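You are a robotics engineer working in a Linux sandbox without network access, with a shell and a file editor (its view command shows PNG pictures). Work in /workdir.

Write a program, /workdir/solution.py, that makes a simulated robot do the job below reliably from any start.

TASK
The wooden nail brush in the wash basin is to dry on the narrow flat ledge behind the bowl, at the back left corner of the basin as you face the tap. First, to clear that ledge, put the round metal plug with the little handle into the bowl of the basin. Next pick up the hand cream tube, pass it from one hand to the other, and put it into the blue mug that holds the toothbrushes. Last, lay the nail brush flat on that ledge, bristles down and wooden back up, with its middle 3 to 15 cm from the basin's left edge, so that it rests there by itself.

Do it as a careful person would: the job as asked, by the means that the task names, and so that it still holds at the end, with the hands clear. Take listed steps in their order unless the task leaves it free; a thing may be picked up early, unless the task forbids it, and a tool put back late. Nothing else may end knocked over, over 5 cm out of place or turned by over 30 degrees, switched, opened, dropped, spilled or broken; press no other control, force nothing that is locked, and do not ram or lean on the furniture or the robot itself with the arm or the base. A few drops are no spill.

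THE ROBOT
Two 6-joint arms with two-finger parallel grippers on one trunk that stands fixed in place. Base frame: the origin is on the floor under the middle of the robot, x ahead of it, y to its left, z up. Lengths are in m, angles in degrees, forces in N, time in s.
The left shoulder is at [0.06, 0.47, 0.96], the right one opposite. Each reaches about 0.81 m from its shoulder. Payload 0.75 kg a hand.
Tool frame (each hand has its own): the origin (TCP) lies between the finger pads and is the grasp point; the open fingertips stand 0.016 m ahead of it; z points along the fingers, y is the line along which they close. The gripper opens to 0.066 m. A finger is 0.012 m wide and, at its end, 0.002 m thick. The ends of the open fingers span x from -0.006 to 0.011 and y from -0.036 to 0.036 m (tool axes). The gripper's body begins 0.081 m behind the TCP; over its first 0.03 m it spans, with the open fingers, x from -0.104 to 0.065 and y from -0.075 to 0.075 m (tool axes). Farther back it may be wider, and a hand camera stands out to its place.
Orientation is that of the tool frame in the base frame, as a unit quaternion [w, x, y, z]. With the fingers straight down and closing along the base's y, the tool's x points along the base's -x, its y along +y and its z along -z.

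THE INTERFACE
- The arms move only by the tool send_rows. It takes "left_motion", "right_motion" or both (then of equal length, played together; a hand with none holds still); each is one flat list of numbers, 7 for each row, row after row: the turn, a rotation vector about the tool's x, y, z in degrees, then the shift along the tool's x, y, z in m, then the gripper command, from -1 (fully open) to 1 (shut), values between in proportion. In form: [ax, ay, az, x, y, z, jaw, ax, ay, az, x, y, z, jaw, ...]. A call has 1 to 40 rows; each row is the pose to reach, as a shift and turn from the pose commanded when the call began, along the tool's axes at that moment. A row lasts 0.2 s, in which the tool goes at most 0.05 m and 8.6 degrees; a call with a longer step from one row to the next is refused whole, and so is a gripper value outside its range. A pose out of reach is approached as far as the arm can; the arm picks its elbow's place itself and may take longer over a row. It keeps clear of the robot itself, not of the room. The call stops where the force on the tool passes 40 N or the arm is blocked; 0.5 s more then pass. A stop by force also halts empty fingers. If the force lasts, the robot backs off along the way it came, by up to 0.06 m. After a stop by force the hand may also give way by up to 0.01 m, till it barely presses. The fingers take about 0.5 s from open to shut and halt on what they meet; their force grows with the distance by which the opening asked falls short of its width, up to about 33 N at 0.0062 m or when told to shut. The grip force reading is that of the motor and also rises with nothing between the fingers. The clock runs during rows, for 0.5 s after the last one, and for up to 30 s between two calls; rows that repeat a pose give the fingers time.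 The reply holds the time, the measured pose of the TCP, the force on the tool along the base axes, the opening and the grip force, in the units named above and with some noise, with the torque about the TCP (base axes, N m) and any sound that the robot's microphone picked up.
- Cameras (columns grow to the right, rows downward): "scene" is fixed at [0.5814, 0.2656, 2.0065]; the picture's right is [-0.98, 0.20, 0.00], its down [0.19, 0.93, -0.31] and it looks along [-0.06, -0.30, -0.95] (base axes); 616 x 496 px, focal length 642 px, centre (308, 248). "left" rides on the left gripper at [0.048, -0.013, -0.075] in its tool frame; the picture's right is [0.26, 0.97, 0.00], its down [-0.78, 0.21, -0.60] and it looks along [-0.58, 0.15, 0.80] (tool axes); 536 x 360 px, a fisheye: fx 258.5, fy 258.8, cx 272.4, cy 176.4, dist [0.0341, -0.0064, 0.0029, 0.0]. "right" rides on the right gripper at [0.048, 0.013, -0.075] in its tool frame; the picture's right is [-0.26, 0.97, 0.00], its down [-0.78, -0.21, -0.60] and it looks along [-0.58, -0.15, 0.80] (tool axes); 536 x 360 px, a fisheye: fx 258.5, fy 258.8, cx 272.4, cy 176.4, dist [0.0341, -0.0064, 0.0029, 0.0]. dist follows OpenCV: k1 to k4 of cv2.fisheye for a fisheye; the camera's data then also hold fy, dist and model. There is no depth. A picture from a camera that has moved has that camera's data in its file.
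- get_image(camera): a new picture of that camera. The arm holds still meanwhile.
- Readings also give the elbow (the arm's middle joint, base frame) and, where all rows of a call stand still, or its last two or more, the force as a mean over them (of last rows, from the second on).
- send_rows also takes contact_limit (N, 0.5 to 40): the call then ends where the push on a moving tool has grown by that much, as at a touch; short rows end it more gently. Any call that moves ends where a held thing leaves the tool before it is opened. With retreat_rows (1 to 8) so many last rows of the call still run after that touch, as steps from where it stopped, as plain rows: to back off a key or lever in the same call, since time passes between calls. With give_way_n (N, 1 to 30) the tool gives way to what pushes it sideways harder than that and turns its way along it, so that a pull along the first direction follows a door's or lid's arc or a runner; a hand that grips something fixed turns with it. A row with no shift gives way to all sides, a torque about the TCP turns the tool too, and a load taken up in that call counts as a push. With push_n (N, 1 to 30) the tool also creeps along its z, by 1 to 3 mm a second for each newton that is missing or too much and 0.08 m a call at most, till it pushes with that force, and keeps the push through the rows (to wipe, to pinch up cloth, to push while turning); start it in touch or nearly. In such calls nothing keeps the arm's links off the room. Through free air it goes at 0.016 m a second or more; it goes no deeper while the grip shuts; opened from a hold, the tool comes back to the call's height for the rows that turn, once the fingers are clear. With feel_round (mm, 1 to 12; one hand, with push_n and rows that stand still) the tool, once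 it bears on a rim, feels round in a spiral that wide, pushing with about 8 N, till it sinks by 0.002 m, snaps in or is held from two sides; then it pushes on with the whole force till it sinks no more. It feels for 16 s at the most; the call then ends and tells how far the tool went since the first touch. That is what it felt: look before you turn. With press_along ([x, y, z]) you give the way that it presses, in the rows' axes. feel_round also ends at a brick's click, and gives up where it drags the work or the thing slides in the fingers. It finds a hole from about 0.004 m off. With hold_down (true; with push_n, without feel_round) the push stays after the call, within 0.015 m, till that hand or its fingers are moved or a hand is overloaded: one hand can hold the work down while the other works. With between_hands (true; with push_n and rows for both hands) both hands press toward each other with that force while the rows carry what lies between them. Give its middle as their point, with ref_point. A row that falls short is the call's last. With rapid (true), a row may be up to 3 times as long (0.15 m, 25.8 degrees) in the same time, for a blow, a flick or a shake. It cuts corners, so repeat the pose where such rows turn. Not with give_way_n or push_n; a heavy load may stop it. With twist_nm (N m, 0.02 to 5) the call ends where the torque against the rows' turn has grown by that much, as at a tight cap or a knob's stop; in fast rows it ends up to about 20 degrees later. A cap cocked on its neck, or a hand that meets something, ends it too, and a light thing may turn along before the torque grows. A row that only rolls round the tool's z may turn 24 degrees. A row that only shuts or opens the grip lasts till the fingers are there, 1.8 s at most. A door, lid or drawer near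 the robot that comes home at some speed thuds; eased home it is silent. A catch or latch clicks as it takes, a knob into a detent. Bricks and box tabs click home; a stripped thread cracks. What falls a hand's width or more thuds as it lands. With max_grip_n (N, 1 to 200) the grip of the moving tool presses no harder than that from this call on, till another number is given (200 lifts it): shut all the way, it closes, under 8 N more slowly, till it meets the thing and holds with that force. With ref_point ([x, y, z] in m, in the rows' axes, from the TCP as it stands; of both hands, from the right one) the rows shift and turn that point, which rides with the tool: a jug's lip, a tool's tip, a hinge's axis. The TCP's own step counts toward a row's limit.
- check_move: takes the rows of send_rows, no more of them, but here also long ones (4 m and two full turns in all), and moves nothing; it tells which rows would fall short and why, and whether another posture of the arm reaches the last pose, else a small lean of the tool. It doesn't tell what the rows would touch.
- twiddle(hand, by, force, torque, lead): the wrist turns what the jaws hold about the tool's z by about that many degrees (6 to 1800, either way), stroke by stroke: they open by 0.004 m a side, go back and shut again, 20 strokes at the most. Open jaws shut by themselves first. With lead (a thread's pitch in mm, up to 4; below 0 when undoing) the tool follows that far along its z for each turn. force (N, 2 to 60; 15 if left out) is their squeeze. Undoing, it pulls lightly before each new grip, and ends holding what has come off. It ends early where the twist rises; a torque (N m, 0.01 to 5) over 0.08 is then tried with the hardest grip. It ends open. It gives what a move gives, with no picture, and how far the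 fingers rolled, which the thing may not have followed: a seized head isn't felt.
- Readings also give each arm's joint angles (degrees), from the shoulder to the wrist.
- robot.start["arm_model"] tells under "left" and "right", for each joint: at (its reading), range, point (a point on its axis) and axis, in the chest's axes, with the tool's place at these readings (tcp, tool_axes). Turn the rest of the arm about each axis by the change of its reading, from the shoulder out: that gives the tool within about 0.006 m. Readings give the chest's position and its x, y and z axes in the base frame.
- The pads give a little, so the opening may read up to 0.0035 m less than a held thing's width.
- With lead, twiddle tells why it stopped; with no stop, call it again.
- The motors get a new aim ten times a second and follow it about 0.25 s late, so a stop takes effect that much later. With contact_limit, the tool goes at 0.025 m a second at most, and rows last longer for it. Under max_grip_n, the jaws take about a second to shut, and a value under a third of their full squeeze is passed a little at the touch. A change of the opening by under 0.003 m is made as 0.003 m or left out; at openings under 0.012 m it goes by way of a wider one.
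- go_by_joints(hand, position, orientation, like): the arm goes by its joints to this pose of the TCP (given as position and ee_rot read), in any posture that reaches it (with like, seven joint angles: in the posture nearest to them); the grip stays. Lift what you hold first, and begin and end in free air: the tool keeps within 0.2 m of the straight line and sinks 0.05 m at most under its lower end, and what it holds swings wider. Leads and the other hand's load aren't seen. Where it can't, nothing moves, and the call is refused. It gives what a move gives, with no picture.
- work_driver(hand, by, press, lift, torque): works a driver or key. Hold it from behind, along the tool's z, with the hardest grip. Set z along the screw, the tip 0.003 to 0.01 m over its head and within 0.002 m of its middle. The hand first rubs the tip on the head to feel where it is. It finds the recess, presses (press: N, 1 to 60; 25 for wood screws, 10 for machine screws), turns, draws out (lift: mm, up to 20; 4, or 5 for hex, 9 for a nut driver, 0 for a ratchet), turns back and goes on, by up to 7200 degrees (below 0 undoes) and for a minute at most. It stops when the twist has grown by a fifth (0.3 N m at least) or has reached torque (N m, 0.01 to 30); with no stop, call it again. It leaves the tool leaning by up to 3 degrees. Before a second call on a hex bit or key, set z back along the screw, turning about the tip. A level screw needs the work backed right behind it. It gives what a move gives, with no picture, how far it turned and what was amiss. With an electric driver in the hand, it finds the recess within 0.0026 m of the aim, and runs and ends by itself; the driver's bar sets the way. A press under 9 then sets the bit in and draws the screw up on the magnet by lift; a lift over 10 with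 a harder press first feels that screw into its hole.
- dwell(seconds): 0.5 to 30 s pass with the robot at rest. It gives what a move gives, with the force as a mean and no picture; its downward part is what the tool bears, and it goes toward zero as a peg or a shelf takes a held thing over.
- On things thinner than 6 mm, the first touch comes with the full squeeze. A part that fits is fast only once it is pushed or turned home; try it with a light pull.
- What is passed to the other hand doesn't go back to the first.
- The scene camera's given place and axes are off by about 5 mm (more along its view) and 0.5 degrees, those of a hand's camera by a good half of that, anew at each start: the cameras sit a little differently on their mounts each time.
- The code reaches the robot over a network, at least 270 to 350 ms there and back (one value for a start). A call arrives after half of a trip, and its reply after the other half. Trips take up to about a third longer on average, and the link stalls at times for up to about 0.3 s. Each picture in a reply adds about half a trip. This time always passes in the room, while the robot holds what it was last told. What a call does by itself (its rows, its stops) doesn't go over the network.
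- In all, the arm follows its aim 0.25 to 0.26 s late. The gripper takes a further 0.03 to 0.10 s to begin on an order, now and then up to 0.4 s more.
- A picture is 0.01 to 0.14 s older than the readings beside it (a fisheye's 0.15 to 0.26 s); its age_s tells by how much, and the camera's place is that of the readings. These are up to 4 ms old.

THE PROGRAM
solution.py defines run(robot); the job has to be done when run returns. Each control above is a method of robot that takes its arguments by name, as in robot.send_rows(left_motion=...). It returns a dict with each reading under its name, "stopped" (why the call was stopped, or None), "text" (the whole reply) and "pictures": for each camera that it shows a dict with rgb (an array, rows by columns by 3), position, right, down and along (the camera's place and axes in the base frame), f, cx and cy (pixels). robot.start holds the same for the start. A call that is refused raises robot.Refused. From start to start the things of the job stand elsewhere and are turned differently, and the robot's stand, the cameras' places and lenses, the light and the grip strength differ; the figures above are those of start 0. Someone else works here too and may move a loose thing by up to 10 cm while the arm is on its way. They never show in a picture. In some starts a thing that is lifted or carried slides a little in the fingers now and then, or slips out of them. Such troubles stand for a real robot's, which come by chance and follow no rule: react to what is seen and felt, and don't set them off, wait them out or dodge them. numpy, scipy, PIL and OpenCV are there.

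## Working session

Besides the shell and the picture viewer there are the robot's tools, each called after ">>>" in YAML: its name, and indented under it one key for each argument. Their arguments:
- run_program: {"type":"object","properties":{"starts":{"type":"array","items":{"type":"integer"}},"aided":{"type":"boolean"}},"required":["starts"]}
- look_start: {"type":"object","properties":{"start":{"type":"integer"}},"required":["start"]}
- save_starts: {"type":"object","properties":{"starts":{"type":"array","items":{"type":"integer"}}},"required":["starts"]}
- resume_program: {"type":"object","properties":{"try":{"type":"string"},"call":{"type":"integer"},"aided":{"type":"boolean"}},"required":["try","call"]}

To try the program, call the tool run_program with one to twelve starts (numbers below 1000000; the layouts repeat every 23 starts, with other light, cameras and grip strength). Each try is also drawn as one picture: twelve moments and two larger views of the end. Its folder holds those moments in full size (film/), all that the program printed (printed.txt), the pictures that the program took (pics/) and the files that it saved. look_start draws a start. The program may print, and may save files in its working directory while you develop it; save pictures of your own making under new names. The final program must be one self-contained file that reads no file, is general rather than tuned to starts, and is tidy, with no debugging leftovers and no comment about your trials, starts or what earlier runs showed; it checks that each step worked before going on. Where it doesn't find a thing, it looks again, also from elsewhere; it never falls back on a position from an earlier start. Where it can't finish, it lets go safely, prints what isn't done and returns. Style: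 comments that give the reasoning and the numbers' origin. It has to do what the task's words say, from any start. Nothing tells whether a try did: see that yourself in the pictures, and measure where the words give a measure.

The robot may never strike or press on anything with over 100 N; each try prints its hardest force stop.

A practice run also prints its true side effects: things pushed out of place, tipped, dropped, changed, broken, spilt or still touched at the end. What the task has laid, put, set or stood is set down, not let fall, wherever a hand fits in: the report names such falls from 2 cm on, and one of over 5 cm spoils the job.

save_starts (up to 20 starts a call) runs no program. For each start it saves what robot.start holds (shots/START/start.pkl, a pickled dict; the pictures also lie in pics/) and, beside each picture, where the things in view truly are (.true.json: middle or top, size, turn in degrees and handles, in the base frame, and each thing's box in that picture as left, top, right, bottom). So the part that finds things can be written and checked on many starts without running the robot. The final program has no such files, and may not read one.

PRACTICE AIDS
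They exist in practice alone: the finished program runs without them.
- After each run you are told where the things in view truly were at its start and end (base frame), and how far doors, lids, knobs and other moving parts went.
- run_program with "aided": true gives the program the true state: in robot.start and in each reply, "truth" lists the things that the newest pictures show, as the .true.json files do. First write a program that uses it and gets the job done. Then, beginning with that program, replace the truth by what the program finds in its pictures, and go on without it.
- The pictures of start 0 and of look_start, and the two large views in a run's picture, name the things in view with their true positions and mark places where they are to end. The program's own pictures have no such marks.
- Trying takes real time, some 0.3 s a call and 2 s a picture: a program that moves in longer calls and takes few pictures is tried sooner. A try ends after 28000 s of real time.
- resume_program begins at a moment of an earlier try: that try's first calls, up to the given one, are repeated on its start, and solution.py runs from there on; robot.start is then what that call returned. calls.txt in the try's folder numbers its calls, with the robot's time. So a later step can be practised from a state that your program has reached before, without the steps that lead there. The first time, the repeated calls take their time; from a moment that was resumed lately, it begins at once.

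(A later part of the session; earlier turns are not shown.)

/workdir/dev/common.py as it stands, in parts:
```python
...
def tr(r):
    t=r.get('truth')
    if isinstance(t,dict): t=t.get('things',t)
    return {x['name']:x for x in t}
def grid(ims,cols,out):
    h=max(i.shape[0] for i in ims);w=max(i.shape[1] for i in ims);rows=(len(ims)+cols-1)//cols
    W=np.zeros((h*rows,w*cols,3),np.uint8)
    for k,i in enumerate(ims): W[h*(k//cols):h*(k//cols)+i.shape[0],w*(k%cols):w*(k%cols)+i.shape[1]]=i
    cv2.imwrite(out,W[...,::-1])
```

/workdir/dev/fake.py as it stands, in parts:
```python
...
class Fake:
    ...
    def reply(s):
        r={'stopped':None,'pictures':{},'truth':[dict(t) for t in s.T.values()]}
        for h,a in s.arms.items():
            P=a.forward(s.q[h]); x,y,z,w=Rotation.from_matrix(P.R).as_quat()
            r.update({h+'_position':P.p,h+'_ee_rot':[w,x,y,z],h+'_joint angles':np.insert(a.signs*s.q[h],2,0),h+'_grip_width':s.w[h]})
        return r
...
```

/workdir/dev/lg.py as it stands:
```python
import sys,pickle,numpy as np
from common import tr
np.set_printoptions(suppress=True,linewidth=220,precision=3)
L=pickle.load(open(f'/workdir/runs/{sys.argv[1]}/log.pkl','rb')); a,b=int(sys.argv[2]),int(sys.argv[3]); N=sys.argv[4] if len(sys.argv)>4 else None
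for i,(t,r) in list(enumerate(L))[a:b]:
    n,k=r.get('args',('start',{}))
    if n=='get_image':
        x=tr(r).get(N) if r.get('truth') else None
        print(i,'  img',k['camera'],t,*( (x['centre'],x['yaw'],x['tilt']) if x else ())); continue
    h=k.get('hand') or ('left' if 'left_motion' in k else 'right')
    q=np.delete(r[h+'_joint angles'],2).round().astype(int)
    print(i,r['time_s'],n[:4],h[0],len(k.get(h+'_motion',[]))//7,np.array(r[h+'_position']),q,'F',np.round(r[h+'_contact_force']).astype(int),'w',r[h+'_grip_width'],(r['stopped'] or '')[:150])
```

>>> run_program:
  starts: [1,2,3,5,9,10,11,14,17,21]
  aided: true

```text
start 1: the program ran to its end; ended at 183 s after 92 calls; force stops 0; side effects: none; picture: runs/011_start1/film.png
truly, at the start (base frame, m): plug middle [0.66, 0.287, 0.824], turned 96.0 degrees; wash basin top [0.467, 0.043, 0.706], turned -90.0 degrees; cream tube middle [0.717, 0.212, 0.874], turned 136.0 degrees; toothbrush mug middle [0.686, -0.172, 0.865], turned -90.0 degrees; nail brush middle [0.46, 0.13, 0.723], turned -90.0 degrees; basin ledge top [0.682, 0.253, 0.812], turned -90.0 degrees; sea breeze hand soap pump middle [0.682, 0.131, 0.974], slid to -0.0 (shut 0.0, open 0.012); basin tap middle [0.663, 0.043, 0.925], turned to -0.0 degrees (shut 0.0, open 28.0); soap dispenser middle [0.688, 0.131, 0.879], turned -90.0 degrees
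truly, at the end (base frame, m): plug middle [0.453, 0.026, 0.718], turned 15.0 degrees; wash basin top [0.467, 0.043, 0.706], turned -90.0 degrees; cream tube middle [0.677, -0.157, 0.879], turned -6.0 degrees; toothbrush mug middle [0.686, -0.172, 0.865], turned -90.0 degrees; nail brush middle [0.673, 0.23, 0.829], turned -50.0 degrees; basin ledge top [0.682, 0.253, 0.812], turned -90.0 degrees; hand towel loop middle [0.703, 0.426, 1.033], turned -90.0 degrees; toothbrush middle [0.682, -0.192, 0.905], turned -86.0 degrees; toothbrush middle [0.698, -0.185, 0.9], turned -92.0 degrees; hand towel middle [0.695, 0.427, 0.754], its own corners [[0.699, 0.426, 1.007], [0.739, 0.368, 0.745], [0.677, 0.455, 0.55], [0.739, 0.435, 0.66]], 10% lying open; sea breeze hand soap pump middle [0.682, 0.131, 0.974], slid to -0.0 (shut 0.0, open 0.012)
truly, parts that move: sea breeze hand soap pump slides from 0 (shut) to 12 (open) mm: -0 at the start, -0 to -0 on the way, -0 at the end; basin tap turns from 0 (shut) to 28 (open) degrees: -0 at the start, -0 to -0 on the way, -0 at the end; extractor fan switch turns from 0 (shut) to 7 (open) degrees: -0 at the start, -0 to -0 on the way, -0 at the end; basin light switch turns from 0 (shut) to 7 (open) degrees: 7 at the start, 7 to 7 on the way, 7 at the end
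16.3 5.6 0.0 0.9 12.4

start 2: the program ran to its end; ended at 223 s after 100 calls; force stops 0; side effects: none; picture: runs/011_start2/film.png
truly, at the start (base frame, m): plug middle [0.665, 0.212, 0.824], turned 49.0 degrees; wash basin top [0.467, -0.057, 0.706], turned -90.0 degrees; cream tube middle [0.66, 0.133, 0.874], turned -36.0 degrees; toothbrush mug middle [0.686, -0.272, 0.865], turned -90.0 degrees; nail brush middle [0.46, 0.03, 0.723], turned -90.0 degrees; basin ledge top [0.682, 0.153, 0.812], turned -90.0 degrees; basin tap middle [0.663, -0.057, 0.925], turned to -0.0 degrees (shut 0.0, open 28.0)
truly, at the end (base frame, m): plug middle [0.465, -0.096, 0.718], turned 17.0 degrees; wash basin top [0.467, -0.057, 0.706], turned -90.0 degrees; cream tube middle [0.682, -0.255, 0.878], turned 153.0 degrees; toothbrush mug middle [0.686, -0.272, 0.865], turned -90.0 degrees; nail brush middle [0.672, 0.149, 0.829], turned -28.0 degrees; basin ledge top [0.682, 0.153, 0.812], turned -90.0 degrees; hand towel loop middle [0.703, 0.326, 1.033], turned -90.0 degrees; toothbrush middle [0.676, -0.291, 0.905], turned -91.0 degrees; toothbrush middle [0.693, -0.291, 0.903], turned -102.0 degrees; basin tap middle [0.663, -0.057, 0.925], turned to -0.0 degrees (shut 0.0, open 28.0); hand towel middle [0.695, 0.326, 0.754], its own corners [[0.699, 0.326, 1.007], [0.739, 0.268, 0.745], [0.677, 0.355, 0.55], [0.739, 0.335, 0.66]], 10% lying open
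truly, parts that move: basin tap turns from 0 (shut) to 28 (open) degrees: -0 at the start, -0 to -0 on the way, -0 at the end; sea breeze hand soap pump slides from 0 (shut) to 12 (open) mm: -0 at the start, -0 to -0 on the way, -0 at the end; extractor fan switch turns from 0 (shut) to 7 (open) degrees: -0 at the start, -0 to -0 on the way, -0 at the end; basin light switch turns from 0 (shut) to 7 (open) degrees: 7 at the start, 7 to 7 on the way, 7 at the end; pendant light switch turns from 0 (shut) to 7 (open) degrees: 7 at the start, 7 to 7 on the way, 7 at the end
MOVED plug [-0.008 -0.03   0.   ] dist 0.069
18.6 0.2 0.0 0.7 12.6

start 3: the program ran to its end; ended at 208 s after 95 calls; force stops 0; side effects: none; picture: runs/011_start3/film.png
truly, at the start (base frame, m): plug middle [0.659, 0.231, 0.824], turned 13.0 degrees; wash basin top [0.467, -0.007, 0.706], turned -90.0 degrees; cream tube middle [0.656, 0.156, 0.874], turned 16.0 degrees; toothbrush mug middle [0.686, -0.222, 0.865], turned -90.0 degrees; nail brush middle [0.46, 0.08, 0.723], turned -90.0 degrees; basin ledge top [0.682, 0.203, 0.812], turned -90.0 degrees; basin tap middle [0.663, -0.007, 0.925], turned to -0.0 degrees (shut 0.0, open 28.0); sea breeze hand soap pump middle [0.682, 0.081, 0.974], slid to -0.0 (shut 0.0, open 0.012)
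truly, at the end (base frame, m): plug middle [0.45, -0.027, 0.718], turned -45.0 degrees; wash basin top [0.467, -0.007, 0.706], turned -90.0 degrees; cream tube middle [0.683, -0.208, 0.878], turned 176.0 degrees; toothbrush mug middle [0.681, -0.225, 0.865], turned -91.0 degrees; nail brush middle [0.674, 0.181, 0.829], turned -49.0 degrees; basin ledge top [0.682, 0.203, 0.812], turned -90.0 degrees; hand towel loop middle [0.703, 0.376, 1.033], turned -90.0 degrees; toothbrush middle [0.674, -0.241, 0.901], turned -69.0 degrees; toothbrush middle [0.695, -0.242, 0.905], turned -89.0 degrees; hand towel middle [0.695, 0.377, 0.754], its own corners [[0.699, 0.376, 1.007], [0.739, 0.318, 0.745], [0.677, 0.405, 0.55], [0.739, 0.385, 0.66]], 10% lying open
truly, parts that move: basin tap turns from 0 (shut) to 28 (open) degrees: -0 at the start, -0 to -0 on the way, -0 at the end; sea breeze hand soap pump slides from 0 (shut) to 12 (open) mm: -0 at the start, -0 to -0 on the way, -0 at the end; extractor fan switch turns from 0 (shut) to 7 (open) degrees: -0 at the start, -0 to -0 on the way, -0 at the end; basin light switch turns from 0 (shut) to 7 (open) degrees: 7 at the start, 7 to 7 on the way, 7 at the end
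16.9 0.2 0.5 1.9 12.5

start 5: the program ran to its end; ended at 209 s after 91 calls; force stops 0; side effects: none; picture: runs/011_start5/film.png
truly, at the start (base frame, m): plug middle [0.694, 0.2, 0.824], turned -179.0 degrees; wash basin top [0.467, -0.057, 0.706], turned -90.0 degrees; cream tube middle [0.663, 0.139, 0.874], turned 18.0 degrees; toothbrush mug middle [0.686, -0.272, 0.865], turned -90.0 degrees; nail brush middle [0.46, 0.03, 0.723], turned -90.0 degrees; basin ledge top [0.682, 0.153, 0.812], turned -90.0 degrees; basin tap middle [0.663, -0.057, 0.925], turned to -0.0 degrees (shut 0.0, open 28.0); sea breeze hand soap pump middle [0.682, 0.031, 0.974], slid to -0.0 (shut 0.0, open 0.012)
truly, at the end (base frame, m): plug middle [0.487, -0.098, 0.718], turned 155.0 degrees; wash basin top [0.467, -0.057, 0.706], turned -90.0 degrees; cream tube middle [0.681, -0.258, 0.878], turned 155.0 degrees; toothbrush mug middle [0.685, -0.275, 0.865], turned -88.0 degrees; nail brush middle [0.674, 0.152, 0.829], turned -37.0 degrees; basin ledge top [0.682, 0.153, 0.812], turned -90.0 degrees; hand towel loop middle [0.703, 0.326, 1.033], turned -90.0 degrees; toothbrush middle [0.673, -0.294, 0.905], turned -97.0 degrees; extractor fan switch middle [0.729, 0.403, 1.14], turned to -0.0 degrees (shut 0.0, open 7.0); basin light switch middle [0.729, 0.474, 1.14], turned to 7.0 degrees (shut 0.0, open 7.0); toothbrush middle [0.692, -0.291, 0.9], turned -106.0 degrees; basin tap middle [0.663, -0.057, 0.925], turned to -0.0 degrees (shut 0.0, open 28.0)
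truly, parts that move: basin tap turns from 0 (shut) to 28 (open) degrees: -0 at the start, -0 to -0 on the way, -0 at the end; sea breeze hand soap pump slides from 0 (shut) to 12 (open) mm: -0 at the start, -0 to -0 on the way, -0 at the end; basin light switch turns from 0 (shut) to 7 (open) degrees: 7 at the start, 7 to 7 on the way, 7 at the end; extractor fan switch turns from 0 (shut) to 7 (open) degrees: -0 at the start, -0 to -0 on the way, -0 at the end
20.8 0.2 0.0 0.7 12.7

start 9: the program ran to its end; ended at 235 s after 104 calls; force stops 0; side effects: none; picture: runs/011_start9/film.png
truly, at the start (base frame, m): plug middle [0.696, 0.174, 0.824], turned 55.0 degrees; wash basin top [0.467, -0.057, 0.706], turned -90.0 degrees; cream tube middle [0.69, 0.102, 0.874], turned -100.0 degrees; toothbrush mug middle [0.686, -0.272, 0.865], turned -90.0 degrees; nail brush middle [0.46, 0.03, 0.723], turned -90.0 degrees; basin ledge top [0.682, 0.153, 0.812], turned -90.0 degrees; basin tap middle [0.663, -0.057, 0.925], turned to -0.0 degrees (shut 0.0, open 28.0); sea breeze hand soap pump middle [0.682, 0.031, 0.974], slid to -0.0 (shut 0.0, open 0.012)
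truly, at the end (base frame, m): plug middle [0.486, -0.099, 0.718], turned 25.0 degrees; wash basin top [0.467, -0.057, 0.706], turned -90.0 degrees; cream tube middle [0.673, -0.264, 0.879], turned 157.0 degrees; toothbrush mug middle [0.686, -0.272, 0.865], turned -90.0 degrees; nail brush middle [0.667, 0.171, 0.829], turned -10.0 degrees; basin ledge top [0.682, 0.153, 0.812], turned -90.0 degrees; hand towel loop middle [0.703, 0.326, 1.033], turned -90.0 degrees; toothbrush middle [0.688, -0.292, 0.904], turned -95.0 degrees; toothbrush middle [0.704, -0.284, 0.898], turned -75.0 degrees; basin tap middle [0.663, -0.057, 0.925], turned to -0.0 degrees (shut 0.0, open 28.0); hand towel middle [0.695, 0.327, 0.754], its own corners [[0.699, 0.326, 1.007], [0.739, 0.268, 0.745], [0.677, 0.355, 0.55], [0.739, 0.335, 0.66]], 10% lying open
truly, parts that move: basin tap turns from 0 (shut) to 28 (open) degrees: -0 at the start, -0 to -0 on the way, -0 at the end; sea breeze hand soap pump slides from 0 (shut) to 12 (open) mm: -0 at the start, -0 to -0 on the way, -0 at the end; pendant light switch turns from 0 (shut) to 7 (open) degrees: 7 at the start, 7 to 7 on the way, 7 at the end; extractor fan switch turns from 0 (shut) to 7 (open) degrees: -0 at the start, -0 to -0 on the way, -0 at the end
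19.1 1.5 1.1 0.6 MOVED brush [0.024 0.073 0.   ] dist 0.083
14.2

start 10: the program ran to its end; ended at 209 s after 97 calls; force stops 0; side effects: none; picture: runs/011_start10/film.png
truly, at the start (base frame, m): plug middle [0.669, 0.278, 0.824], turned 162.0 degrees; wash basin top [0.467, 0.043, 0.706], turned -90.0 degrees; cream tube middle [0.709, 0.208, 0.874], turned -141.0 degrees; toothbrush mug middle [0.686, -0.172, 0.865], turned -90.0 degrees; nail brush middle [0.46, 0.13, 0.723], turned -90.0 degrees; basin ledge top [0.682, 0.253, 0.812], turned -90.0 degrees; basin tap middle [0.663, 0.043, 0.925], turned to -0.0 degrees (shut 0.0, open 28.0)
truly, at the end (base frame, m): plug middle [0.449, 0.025, 0.718], turned 92.0 degrees; wash basin top [0.467, 0.043, 0.706], turned -90.0 degrees; cream tube middle [0.675, -0.16, 0.879], turned -4.0 degrees; toothbrush mug middle [0.686, -0.172, 0.865], turned -90.0 degrees; nail brush middle [0.673, 0.232, 0.829], turned -51.0 degrees; basin ledge top [0.682, 0.253, 0.812], turned -90.0 degrees; hand towel loop middle [0.703, 0.426, 1.033], turned -90.0 degrees; extractor fan switch middle [0.729, 0.503, 1.14], turned to -0.0 degrees (shut 0.0, open 7.0); toothbrush middle [0.687, -0.194, 0.905], turned -83.0 degrees; toothbrush middle [0.699, -0.183, 0.9], turned -86.0 degrees; basin light switch middle [0.729, 0.574, 1.14], turned to 7.0 degrees (shut 0.0, open 7.0); hand towel middle [0.695, 0.426, 0.754], its own corners [[0.699, 0.426, 1.007], [0.739, 0.368, 0.745], [0.677, 0.455, 0.55], [0.739, 0.435, 0.66]], 10% lying open; sea breeze hand soap pump middle [0.682, 0.131, 0.974], slid to -0.0 (shut 0.0, open 0.012)
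truly, parts that move: basin tap turns from 0 (shut) to 28 (open) degrees: -0 at the start, -0 to -0 on the way, -0 at the end; sea breeze hand soap pump slides from 0 (shut) to 12 (open) mm: -0 at the start, -0 to -0 on the way, -0 at the end; extractor fan switch turns from 0 (shut) to 7 (open) degrees: -0 at the start, -0 to -0 on the way, -0 at the end; basin light switch turns from 0 (shut) to 7 (open) degrees: 7 at the start, 7 to 7 on the way, 7 at the end
16.4 1.6 0.7 0.7 12.4

start 11: the program ran to its end; ended at 81 s after 34 calls; force stops 0; side effects: none; picture: runs/011_start11/film.png
truly, at the start (base frame, m): plug middle [0.669, 0.384, 0.824], turned 67.0 degrees; wash basin top [0.467, 0.143, 0.706], turned -90.0 degrees; cream tube middle [0.719, 0.307, 0.874], turned 89.0 degrees; toothbrush mug middle [0.686, -0.072, 0.865], turned -90.0 degrees; nail brush middle [0.46, 0.23, 0.723], turned -90.0 degrees; basin ledge top [0.682, 0.353, 0.812], turned -90.0 degrees
truly, at the end (base frame, m): plug middle [0.468, 0.123, 0.718], turned 58.0 degrees; wash basin top [0.467, 0.143, 0.706], turned -90.0 degrees; cream tube middle [0.727, 0.258, 0.829], turned 10.0 degrees; toothbrush mug middle [0.686, -0.072, 0.865], turned -90.0 degrees; nail brush middle [0.46, 0.23, 0.723], turned -90.0 degrees; basin ledge top [0.682, 0.353, 0.812], turned -90.0 degrees; soap dispenser middle [0.69, 0.226, 0.879], turned -95.0 degrees; sea breeze hand soap pump middle [0.684, 0.227, 0.974], slid to -0.0 (shut 0.0, open 0.012); basin tap middle [0.663, 0.143, 0.925], turned to -0.0 degrees (shut 0.0, open 28.0); hand towel middle [0.695, 0.527, 0.754], its own corners [[0.699, 0.526, 1.007], [0.739, 0.468, 0.745], [0.677, 0.555,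 0.55], [0.739, 0.535, 0.66]], 10% lying open; hand towel loop middle [0.703, 0.526, 1.033], turned -90.0 degrees; toothbrush middle [0.692, -0.086, 0.9], turned -90.0 degrees; toothbrush middle [0.68, -0.086, 0.899], turned -90.0 degrees
truly, parts that move: sea breeze hand soap pump slides from 0 (shut) to 12 (open) mm: -0 at the start, -0 to -0 on the way, -0 at the end; basin tap turns from 0 (shut) to 28 (open) degrees: -0 at the start, -0 to -0 on the way, -0 at the end; extractor fan switch turns from 0 (shut) to 7 (open) degrees: -0 at the start, -0 to -0 on the way, -0 at the end; basin light switch turns from 0 (shut) to 7 (open) degrees: 7 at the start, 7 to 7 on the way, 7 at the end
16.2 MOVED tube [ 0.003 -0.044 -0.047] dist 0.103
TROUBLE the left hand cannot get at it

start 14: the program ran to its end; ended at 229 s after 99 calls; force stops 0; side effects: none; picture: runs/011_start14/film.png
truly, at the start (base frame, m): plug middle [0.639, 0.196, 0.824], turned 92.0 degrees; wash basin top [0.467, -0.057, 0.706], turned -90.0 degrees; cream tube middle [0.66, 0.135, 0.874], turned -100.0 degrees; toothbrush mug middle [0.686, -0.272, 0.865], turned -90.0 degrees; nail brush middle [0.46, 0.03, 0.723], turned -90.0 degrees; basin ledge top [0.682, 0.153, 0.812], turned -90.0 degrees; basin tap middle [0.663, -0.057, 0.925], turned to -0.0 degrees (shut 0.0, open 28.0); sea breeze hand soap pump middle [0.682, 0.031, 0.974], slid to -0.0 (shut 0.0, open 0.012)
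truly, at the end (base frame, m): plug middle [0.448, -0.076, 0.718], turned 29.0 degrees; wash basin top [0.467, -0.057, 0.706], turned -90.0 degrees; cream tube middle [0.681, -0.257, 0.879], turned -24.0 degrees; toothbrush mug middle [0.69, -0.268, 0.865], turned -92.0 degrees; nail brush middle [0.673, 0.152, 0.829], turned -29.0 degrees; basin ledge top [0.682, 0.153, 0.812], turned -90.0 degrees; hand towel loop middle [0.703, 0.326, 1.033], turned -90.0 degrees; toothbrush middle [0.689, -0.289, 0.903], turned -140.0 degrees; toothbrush middle [0.702, -0.285, 0.903], turned -113.0 degrees; basin tap middle [0.663, -0.057, 0.925], turned to -0.0 degrees (shut 0.0, open 28.0); hand towel middle [0.695, 0.327, 0.754], its own corners [[0.699, 0.326, 1.007], [0.739, 0.268, 0.745], [0.677, 0.355, 0.55], [0.739, 0.335, 0.66]], 10% lying open
truly, parts that move: basin tap turns from 0 (shut) to 28 (open) degrees: -0 at the start, -0 to -0 on the way, -0 at the end; sea breeze hand soap pump slides from 0 (shut) to 12 (open) mm: -0 at the start, -0 to -0 on the way, -0 at the end; pendant light switch turns from 0 (shut) to 7 (open) degrees: 7 at the start, 7 to 7 on the way, 7 at the end; extractor fan switch turns from 0 (shut) to 7 (open) degrees: -0 at the start, -0 to -0 on the way, -0 at the end
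17.6 1.3 1.2 MOVED mug [ 0.018 -0.008  0.   ] dist 0.229
MOVED mug [-0.014  0.012  0.   ] dist 0.192
0.8 12.5

start 17: the program ran to its end; ended at 222 s after 100 calls; force stops 0; side effects: none; picture: runs/011_start17/film.png
truly, at the start (base frame, m): plug middle [0.682, 0.198, 0.824], turned -90.0 degrees; wash basin top [0.467, -0.057, 0.706], turned -90.0 degrees; cream tube middle [0.677, 0.132, 0.874], turned 67.0 degrees; toothbrush mug middle [0.686, -0.272, 0.865], turned -90.0 degrees; nail brush middle [0.46, 0.03, 0.723], turned -90.0 degrees; basin ledge top [0.682, 0.153, 0.812], turned -90.0 degrees; basin tap middle [0.663, -0.057, 0.925], turned to -0.0 degrees (shut 0.0, open 28.0)
truly, at the end (base frame, m): plug middle [0.468, -0.116, 0.718], turned -136.0 degrees; wash basin top [0.467, -0.057, 0.706], turned -90.0 degrees; cream tube middle [0.662, -0.241, 0.879], turned 151.0 degrees; toothbrush mug middle [0.67, -0.254, 0.865], turned -89.0 degrees; nail brush middle [0.664, 0.131, 0.829], turned -41.0 degrees; basin ledge top [0.682, 0.153, 0.812], turned -90.0 degrees; hand towel loop middle [0.703, 0.326, 1.033], turned -90.0 degrees; toothbrush middle [0.664, -0.27, 0.903], turned -126.0 degrees; toothbrush middle [0.677, -0.272, 0.901], turned -118.0 degrees; extractor fan switch middle [0.729, 0.403, 1.14], turned to -0.0 degrees (shut 0.0, open 7.0); basin tap middle [0.663, -0.057, 0.925], turned to -0.0 degrees (shut 0.0, open 28.0); hand towel middle [0.695, 0.326, 0.754], its own corners [[0.699, 0.326, 1.007], [0.739, 0.268, 0.745], [0.677, 0.355, 0.55], [0.739, 0.335, 0.66]], 10% lying open
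truly, parts that move: basin tap turns from 0 (shut) to 28 (open) degrees: -0 at the start, -0 to -0 on the way, -0 at the end; pendant light switch turns from 0 (shut) to 7 (open) degrees: 7 at the start, 7 to 7 on the way, 7 at the end; basin light switch turns from 0 (shut) to 7 (open) degrees: 7 at the start, 7 to 7 on the way, 7 at the end; extractor fan switch turns from 0 (shut) to 7 (open) degrees: -0 at the start, -0 to -0 on the way, -0 at the end; sea breeze hand soap pump slides from 0 (shut) to 12 (open) mm: -0 at the start, -0 to -0 on the way, -0 at the end
20.6 0.9 0.1 MOVED mug [ 0.01  -0.007  0.006] dist 0.222
MOVED mug [-0.008  0.012 -0.006] dist 0.249
MOVED mug [-0.018  0.013  0.   ] dist 0.181
1.1 12.8

start 21: the program ran to its end; ended at 207 s after 93 calls; force stops 0; side effects: none; picture: runs/011_start21/film.png
truly, at the start (base frame, m): plug middle [0.698, 0.2, 0.824], turned -26.0 degrees; wash basin top [0.467, -0.057, 0.706], turned -90.0 degrees; cream tube middle [0.661, 0.109, 0.874], turned 60.0 degrees; toothbrush mug middle [0.686, -0.272, 0.865], turned -90.0 degrees; nail brush middle [0.46, 0.03, 0.723], turned -90.0 degrees; basin ledge top [0.682, 0.153, 0.812], turned -90.0 degrees; basin tap middle [0.663, -0.057, 0.925], turned to -0.0 degrees (shut 0.0, open 28.0)
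truly, at the end (base frame, m): plug middle [0.486, -0.099, 0.718], turned -71.0 degrees; wash basin top [0.467, -0.057, 0.706], turned -90.0 degrees; cream tube middle [0.679, -0.257, 0.879], turned 159.0 degrees; toothbrush mug middle [0.686, -0.272, 0.865], turned -89.0 degrees; nail brush middle [0.666, 0.131, 0.829], turned -45.0 degrees; basin ledge top [0.682, 0.153, 0.812], turned -90.0 degrees; hand towel loop middle [0.703, 0.326, 1.033], turned -90.0 degrees; toothbrush middle [0.679, -0.292, 0.905], turned -88.0 degrees; toothbrush middle [0.695, -0.289, 0.902], turned -96.0 degrees; basin tap middle [0.663, -0.057, 0.925], turned to -0.0 degrees (shut 0.0, open 28.0); hand towel middle [0.695, 0.326, 0.754], its own corners [[0.699, 0.326, 1.007], [0.739, 0.268, 0.745], [0.677, 0.355, 0.55], [0.739, 0.335, 0.66]], 10% lying open
truly, parts that move: basin tap turns from 0 (shut) to 28 (open) degrees: -0 at the start, -0 to -0 on the way, -0 at the end; basin light switch turns from 0 (shut) to 7 (open) degrees: 7 at the start, 7 to 7 on the way, 7 at the end; pendant light switch turns from 0 (shut) to 7 (open) degrees: 7 at the start, 7 to 7 on the way, 7 at the end; extractor fan switch turns from 0 (shut) to 7 (open) degrees: -0 at the start, -0 to -0 on the way, -0 at the end; sea breeze hand soap pump slides from 0 (shut) to 12 (open) mm: -0 at the start, -0 to -0 on the way, -0 at the end
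22.2 0.9 0.2 0.7 12.8
```

```bash
cd /workdir/dev; python lg.py 011_start11 20 34 'cream tube'; python - <<'E'
import pickle,numpy as np
from common import tr
np.set_printoptions(suppress=True,linewidth=220,precision=3)
for run in('011_start14','011_start17'):
    L=pickle.load(open(f'/workdir/runs/{run}/log.pkl','rb')); on=False; print(run)
    for i,(t,r) in enumerate(L):
        if t=='after pass_tube': on=True
        if t=='after stow_tube': break
        if 'right_position' in r: p=np.array(r['right_position'])
        if on and r.get('truth') and r['args'][0]=='get_image':
            T=tr(r); print(i,t,p,*[(T[n]['centre'],T[n]['tilt'],T[n]['foot_top_z'][0]) for n in('cream tube','toothbrush mug') if n in T])
E
```

```text
20 50.5 send l 12 [0.421 0.123 0.82 ] [ 54  33  94 -39  46  92] F [ 10 -13  -8] w 0.0462 
21   img scene after clear_plug [0.719, 0.307, 0.874] 89.0 0
22 60.2 send l 40 [0.467 0.155 0.832] [ 27  30 101  56  35 -39] F [15 -8 -7] w 0.066 
23 67.6 send l 32 [0.624 0.353 0.898] [   5   28  107  132   25 -144] F [14 -2 -8] w 0.066 
24   img left watch tube [0.719, 0.307, 0.874] 89.0 0
25 70.6 send l 7 [0.676 0.328 0.882] [   8   38   93  132   22 -142] F [-14   4   6] w 0.048 
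26 71.7 send l 1 [0.674 0.33  0.875] [   8   38   94  133   22 -144] F [ 1 -2  5] w 0.048 
27   img left watch tube [0.719, 0.307, 0.874] 89.0 0
28 73.8 send l 3 [0.695 0.319 0.865] [   9   42   87  130   21 -140] F [-15   4   6] w 0.048 
29   img left watch tube [0.724, 0.302, 0.876] 88.0 6
30 77.0 send l 8 [0.719 0.307 0.857] [   9   48   78  120   18 -129] F [-24   8  11] w 0.0479 
31 78.1 send l 1 [0.72  0.307 0.856] [   9   48   78  122   18 -131] F [-26  10  13] w 0.0469 
32 79.3 send l 1 [0.72  0.307 0.856] [   9   48   78  121   19 -131] F [-26  11  12] w 0.0475 
33   img left watch tube [0.727, 0.258, 0.829] 10.0 88
011_start14
54 after pass_tube [0.395 0.018 0.967] ([0.397, 0.02, 0.921], 3, 0.858) ([0.686, -0.272, 0.865], 0, 0.812)
55 held tube [0.395 0.018 0.967] ([0.397, 0.02, 0.921], 3, 0.858) ([0.686, -0.272, 0.865], 0, 0.812)
60 held tube [ 0.682 -0.258  1.04 ] ([0.684, -0.261, 0.981], 14, 0.915) ([0.704, -0.28, 0.865], 0, 0.812)
61 watch mug [ 0.682 -0.258  1.04 ] ([0.684, -0.261, 0.981], 13, 0.915) ([0.704, -0.28, 0.865], 0, 0.812)
63 held tube [ 0.696 -0.265  1.056] ([0.697, -0.268, 0.997], 13, 0.931) ([0.704, -0.28, 0.865], 0, 0.812)
64 watch mug [ 0.696 -0.265  1.056] ([0.698, -0.268, 0.998], 13, 0.931) ([0.704, -0.28, 0.865], 0, 0.812)
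66 held tube [ 0.696 -0.27   1.029] ([0.693, -0.267, 0.963], 22, 0.896) ([0.695, -0.273, 0.871], 12, 0.808)
70 held tube [ 0.696 -0.266  0.945] ([0.695, -0.268, 0.886], 17, 0.819) ([0.69, -0.268, 0.865], 0, 0.812)
73 watch mug [ 0.628 -0.234  0.991] ([0.681, -0.257, 0.879], 2, 0.816) ([0.69, -0.268, 0.865], 0, 0.812)
011_start17
53 after pass_tube [ 0.402 -0.032  0.938] ([0.408, -0.029, 0.894], 2, 0.831) ([0.686, -0.272, 0.865], 0, 0.812)
54 held tube [ 0.402 -0.032  0.938] ([0.408, -0.029, 0.895], 2, 0.831) ([0.686, -0.272, 0.865], 0, 0.812)
60 held tube [ 0.681 -0.255  1.039] ([0.681, -0.258, 0.981], 18, 0.915) ([0.696, -0.279, 0.871], 12, 0.808)
61 watch mug [ 0.681 -0.255  1.039] ([0.681, -0.258, 0.982], 18, 0.915) ([0.696, -0.279, 0.871], 12, 0.808)
64 held tube [ 0.689 -0.264  1.062] ([0.687, -0.266, 1.004], 19, 0.938) ([0.688, -0.267, 0.865], 0, 0.812)
65 watch mug [ 0.689 -0.264  1.062] ([0.687, -0.266, 1.005], 19, 0.938) ([0.688, -0.267, 0.865], 0, 0.812)
67 held tube [ 0.682 -0.254  1.055] ([0.681, -0.257, 0.996], 18, 0.93) ([0.688, -0.267, 0.865], 0, 0.812)
68 watch mug [ 0.682 -0.254  1.055] ([0.681, -0.257, 0.996], 18, 0.93) ([0.688, -0.267, 0.865], 0, 0.812)
70 held tube [ 0.684 -0.254  1.035] ([0.683, -0.257, 0.977], 18, 0.911) ([0.688, -0.267, 0.865], 1, 0.812)
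73 held tube [ 0.682 -0.252  0.944] ([0.678, -0.254, 0.886], 21, 0.82) ([0.673, -0.256, 0.866], 3, 0.811)
76 watch mug [ 0.613 -0.221  0.981] ([0.662, -0.241, 0.879], 2, 0.816) ([0.67, -0.254, 0.865], 0, 0.812)
```

```bash
cd /workdir/dev
cat > pk.py <<'E'
import sys,pickle,numpy as np,cv2
from common import grid
# usage: pk.py out cols scale run:idx ...
ims=[]
for a in sys.argv[4:]:
    run,idx=a.split(':'); L=pickle.load(open(f'/workdir/runs/{run}/log.pkl','rb'))
    for i in idx.split(','):
        if not i.isdigit():
            tag,k=i.split('#'); i=[n for n,(t,r) in enumerate(L) if t==tag.replace('_',' ',1) and r['pictures']][int(k)]
        t,r=L[int(i)]; im=list(r['pictures'].values())[0]['rgb']; s=float(sys.argv[3]); im=cv2.resize(im,None,fx=s,fy=s,interpolation=cv2.INTER_AREA)
        cv2.putText(im,f'{run}:{i} {t}',(3,12),0,0.45,(255,255,0)); ims.append(im)
grid(ims,int(sys.argv[2]),sys.argv[1])
E
python pk.py /tmp/a.png 3 1 011_start14:55,60,66 011_start17:54,60,73 011_start1:watch_mug#0 011_start3:watch_mug#0 011_start9:watch_mug#0 011_start1:watch_mug#-1 011_start3:watch_mug#-1 011_start9:watch_mug#-1
```

```text
(no output)
```

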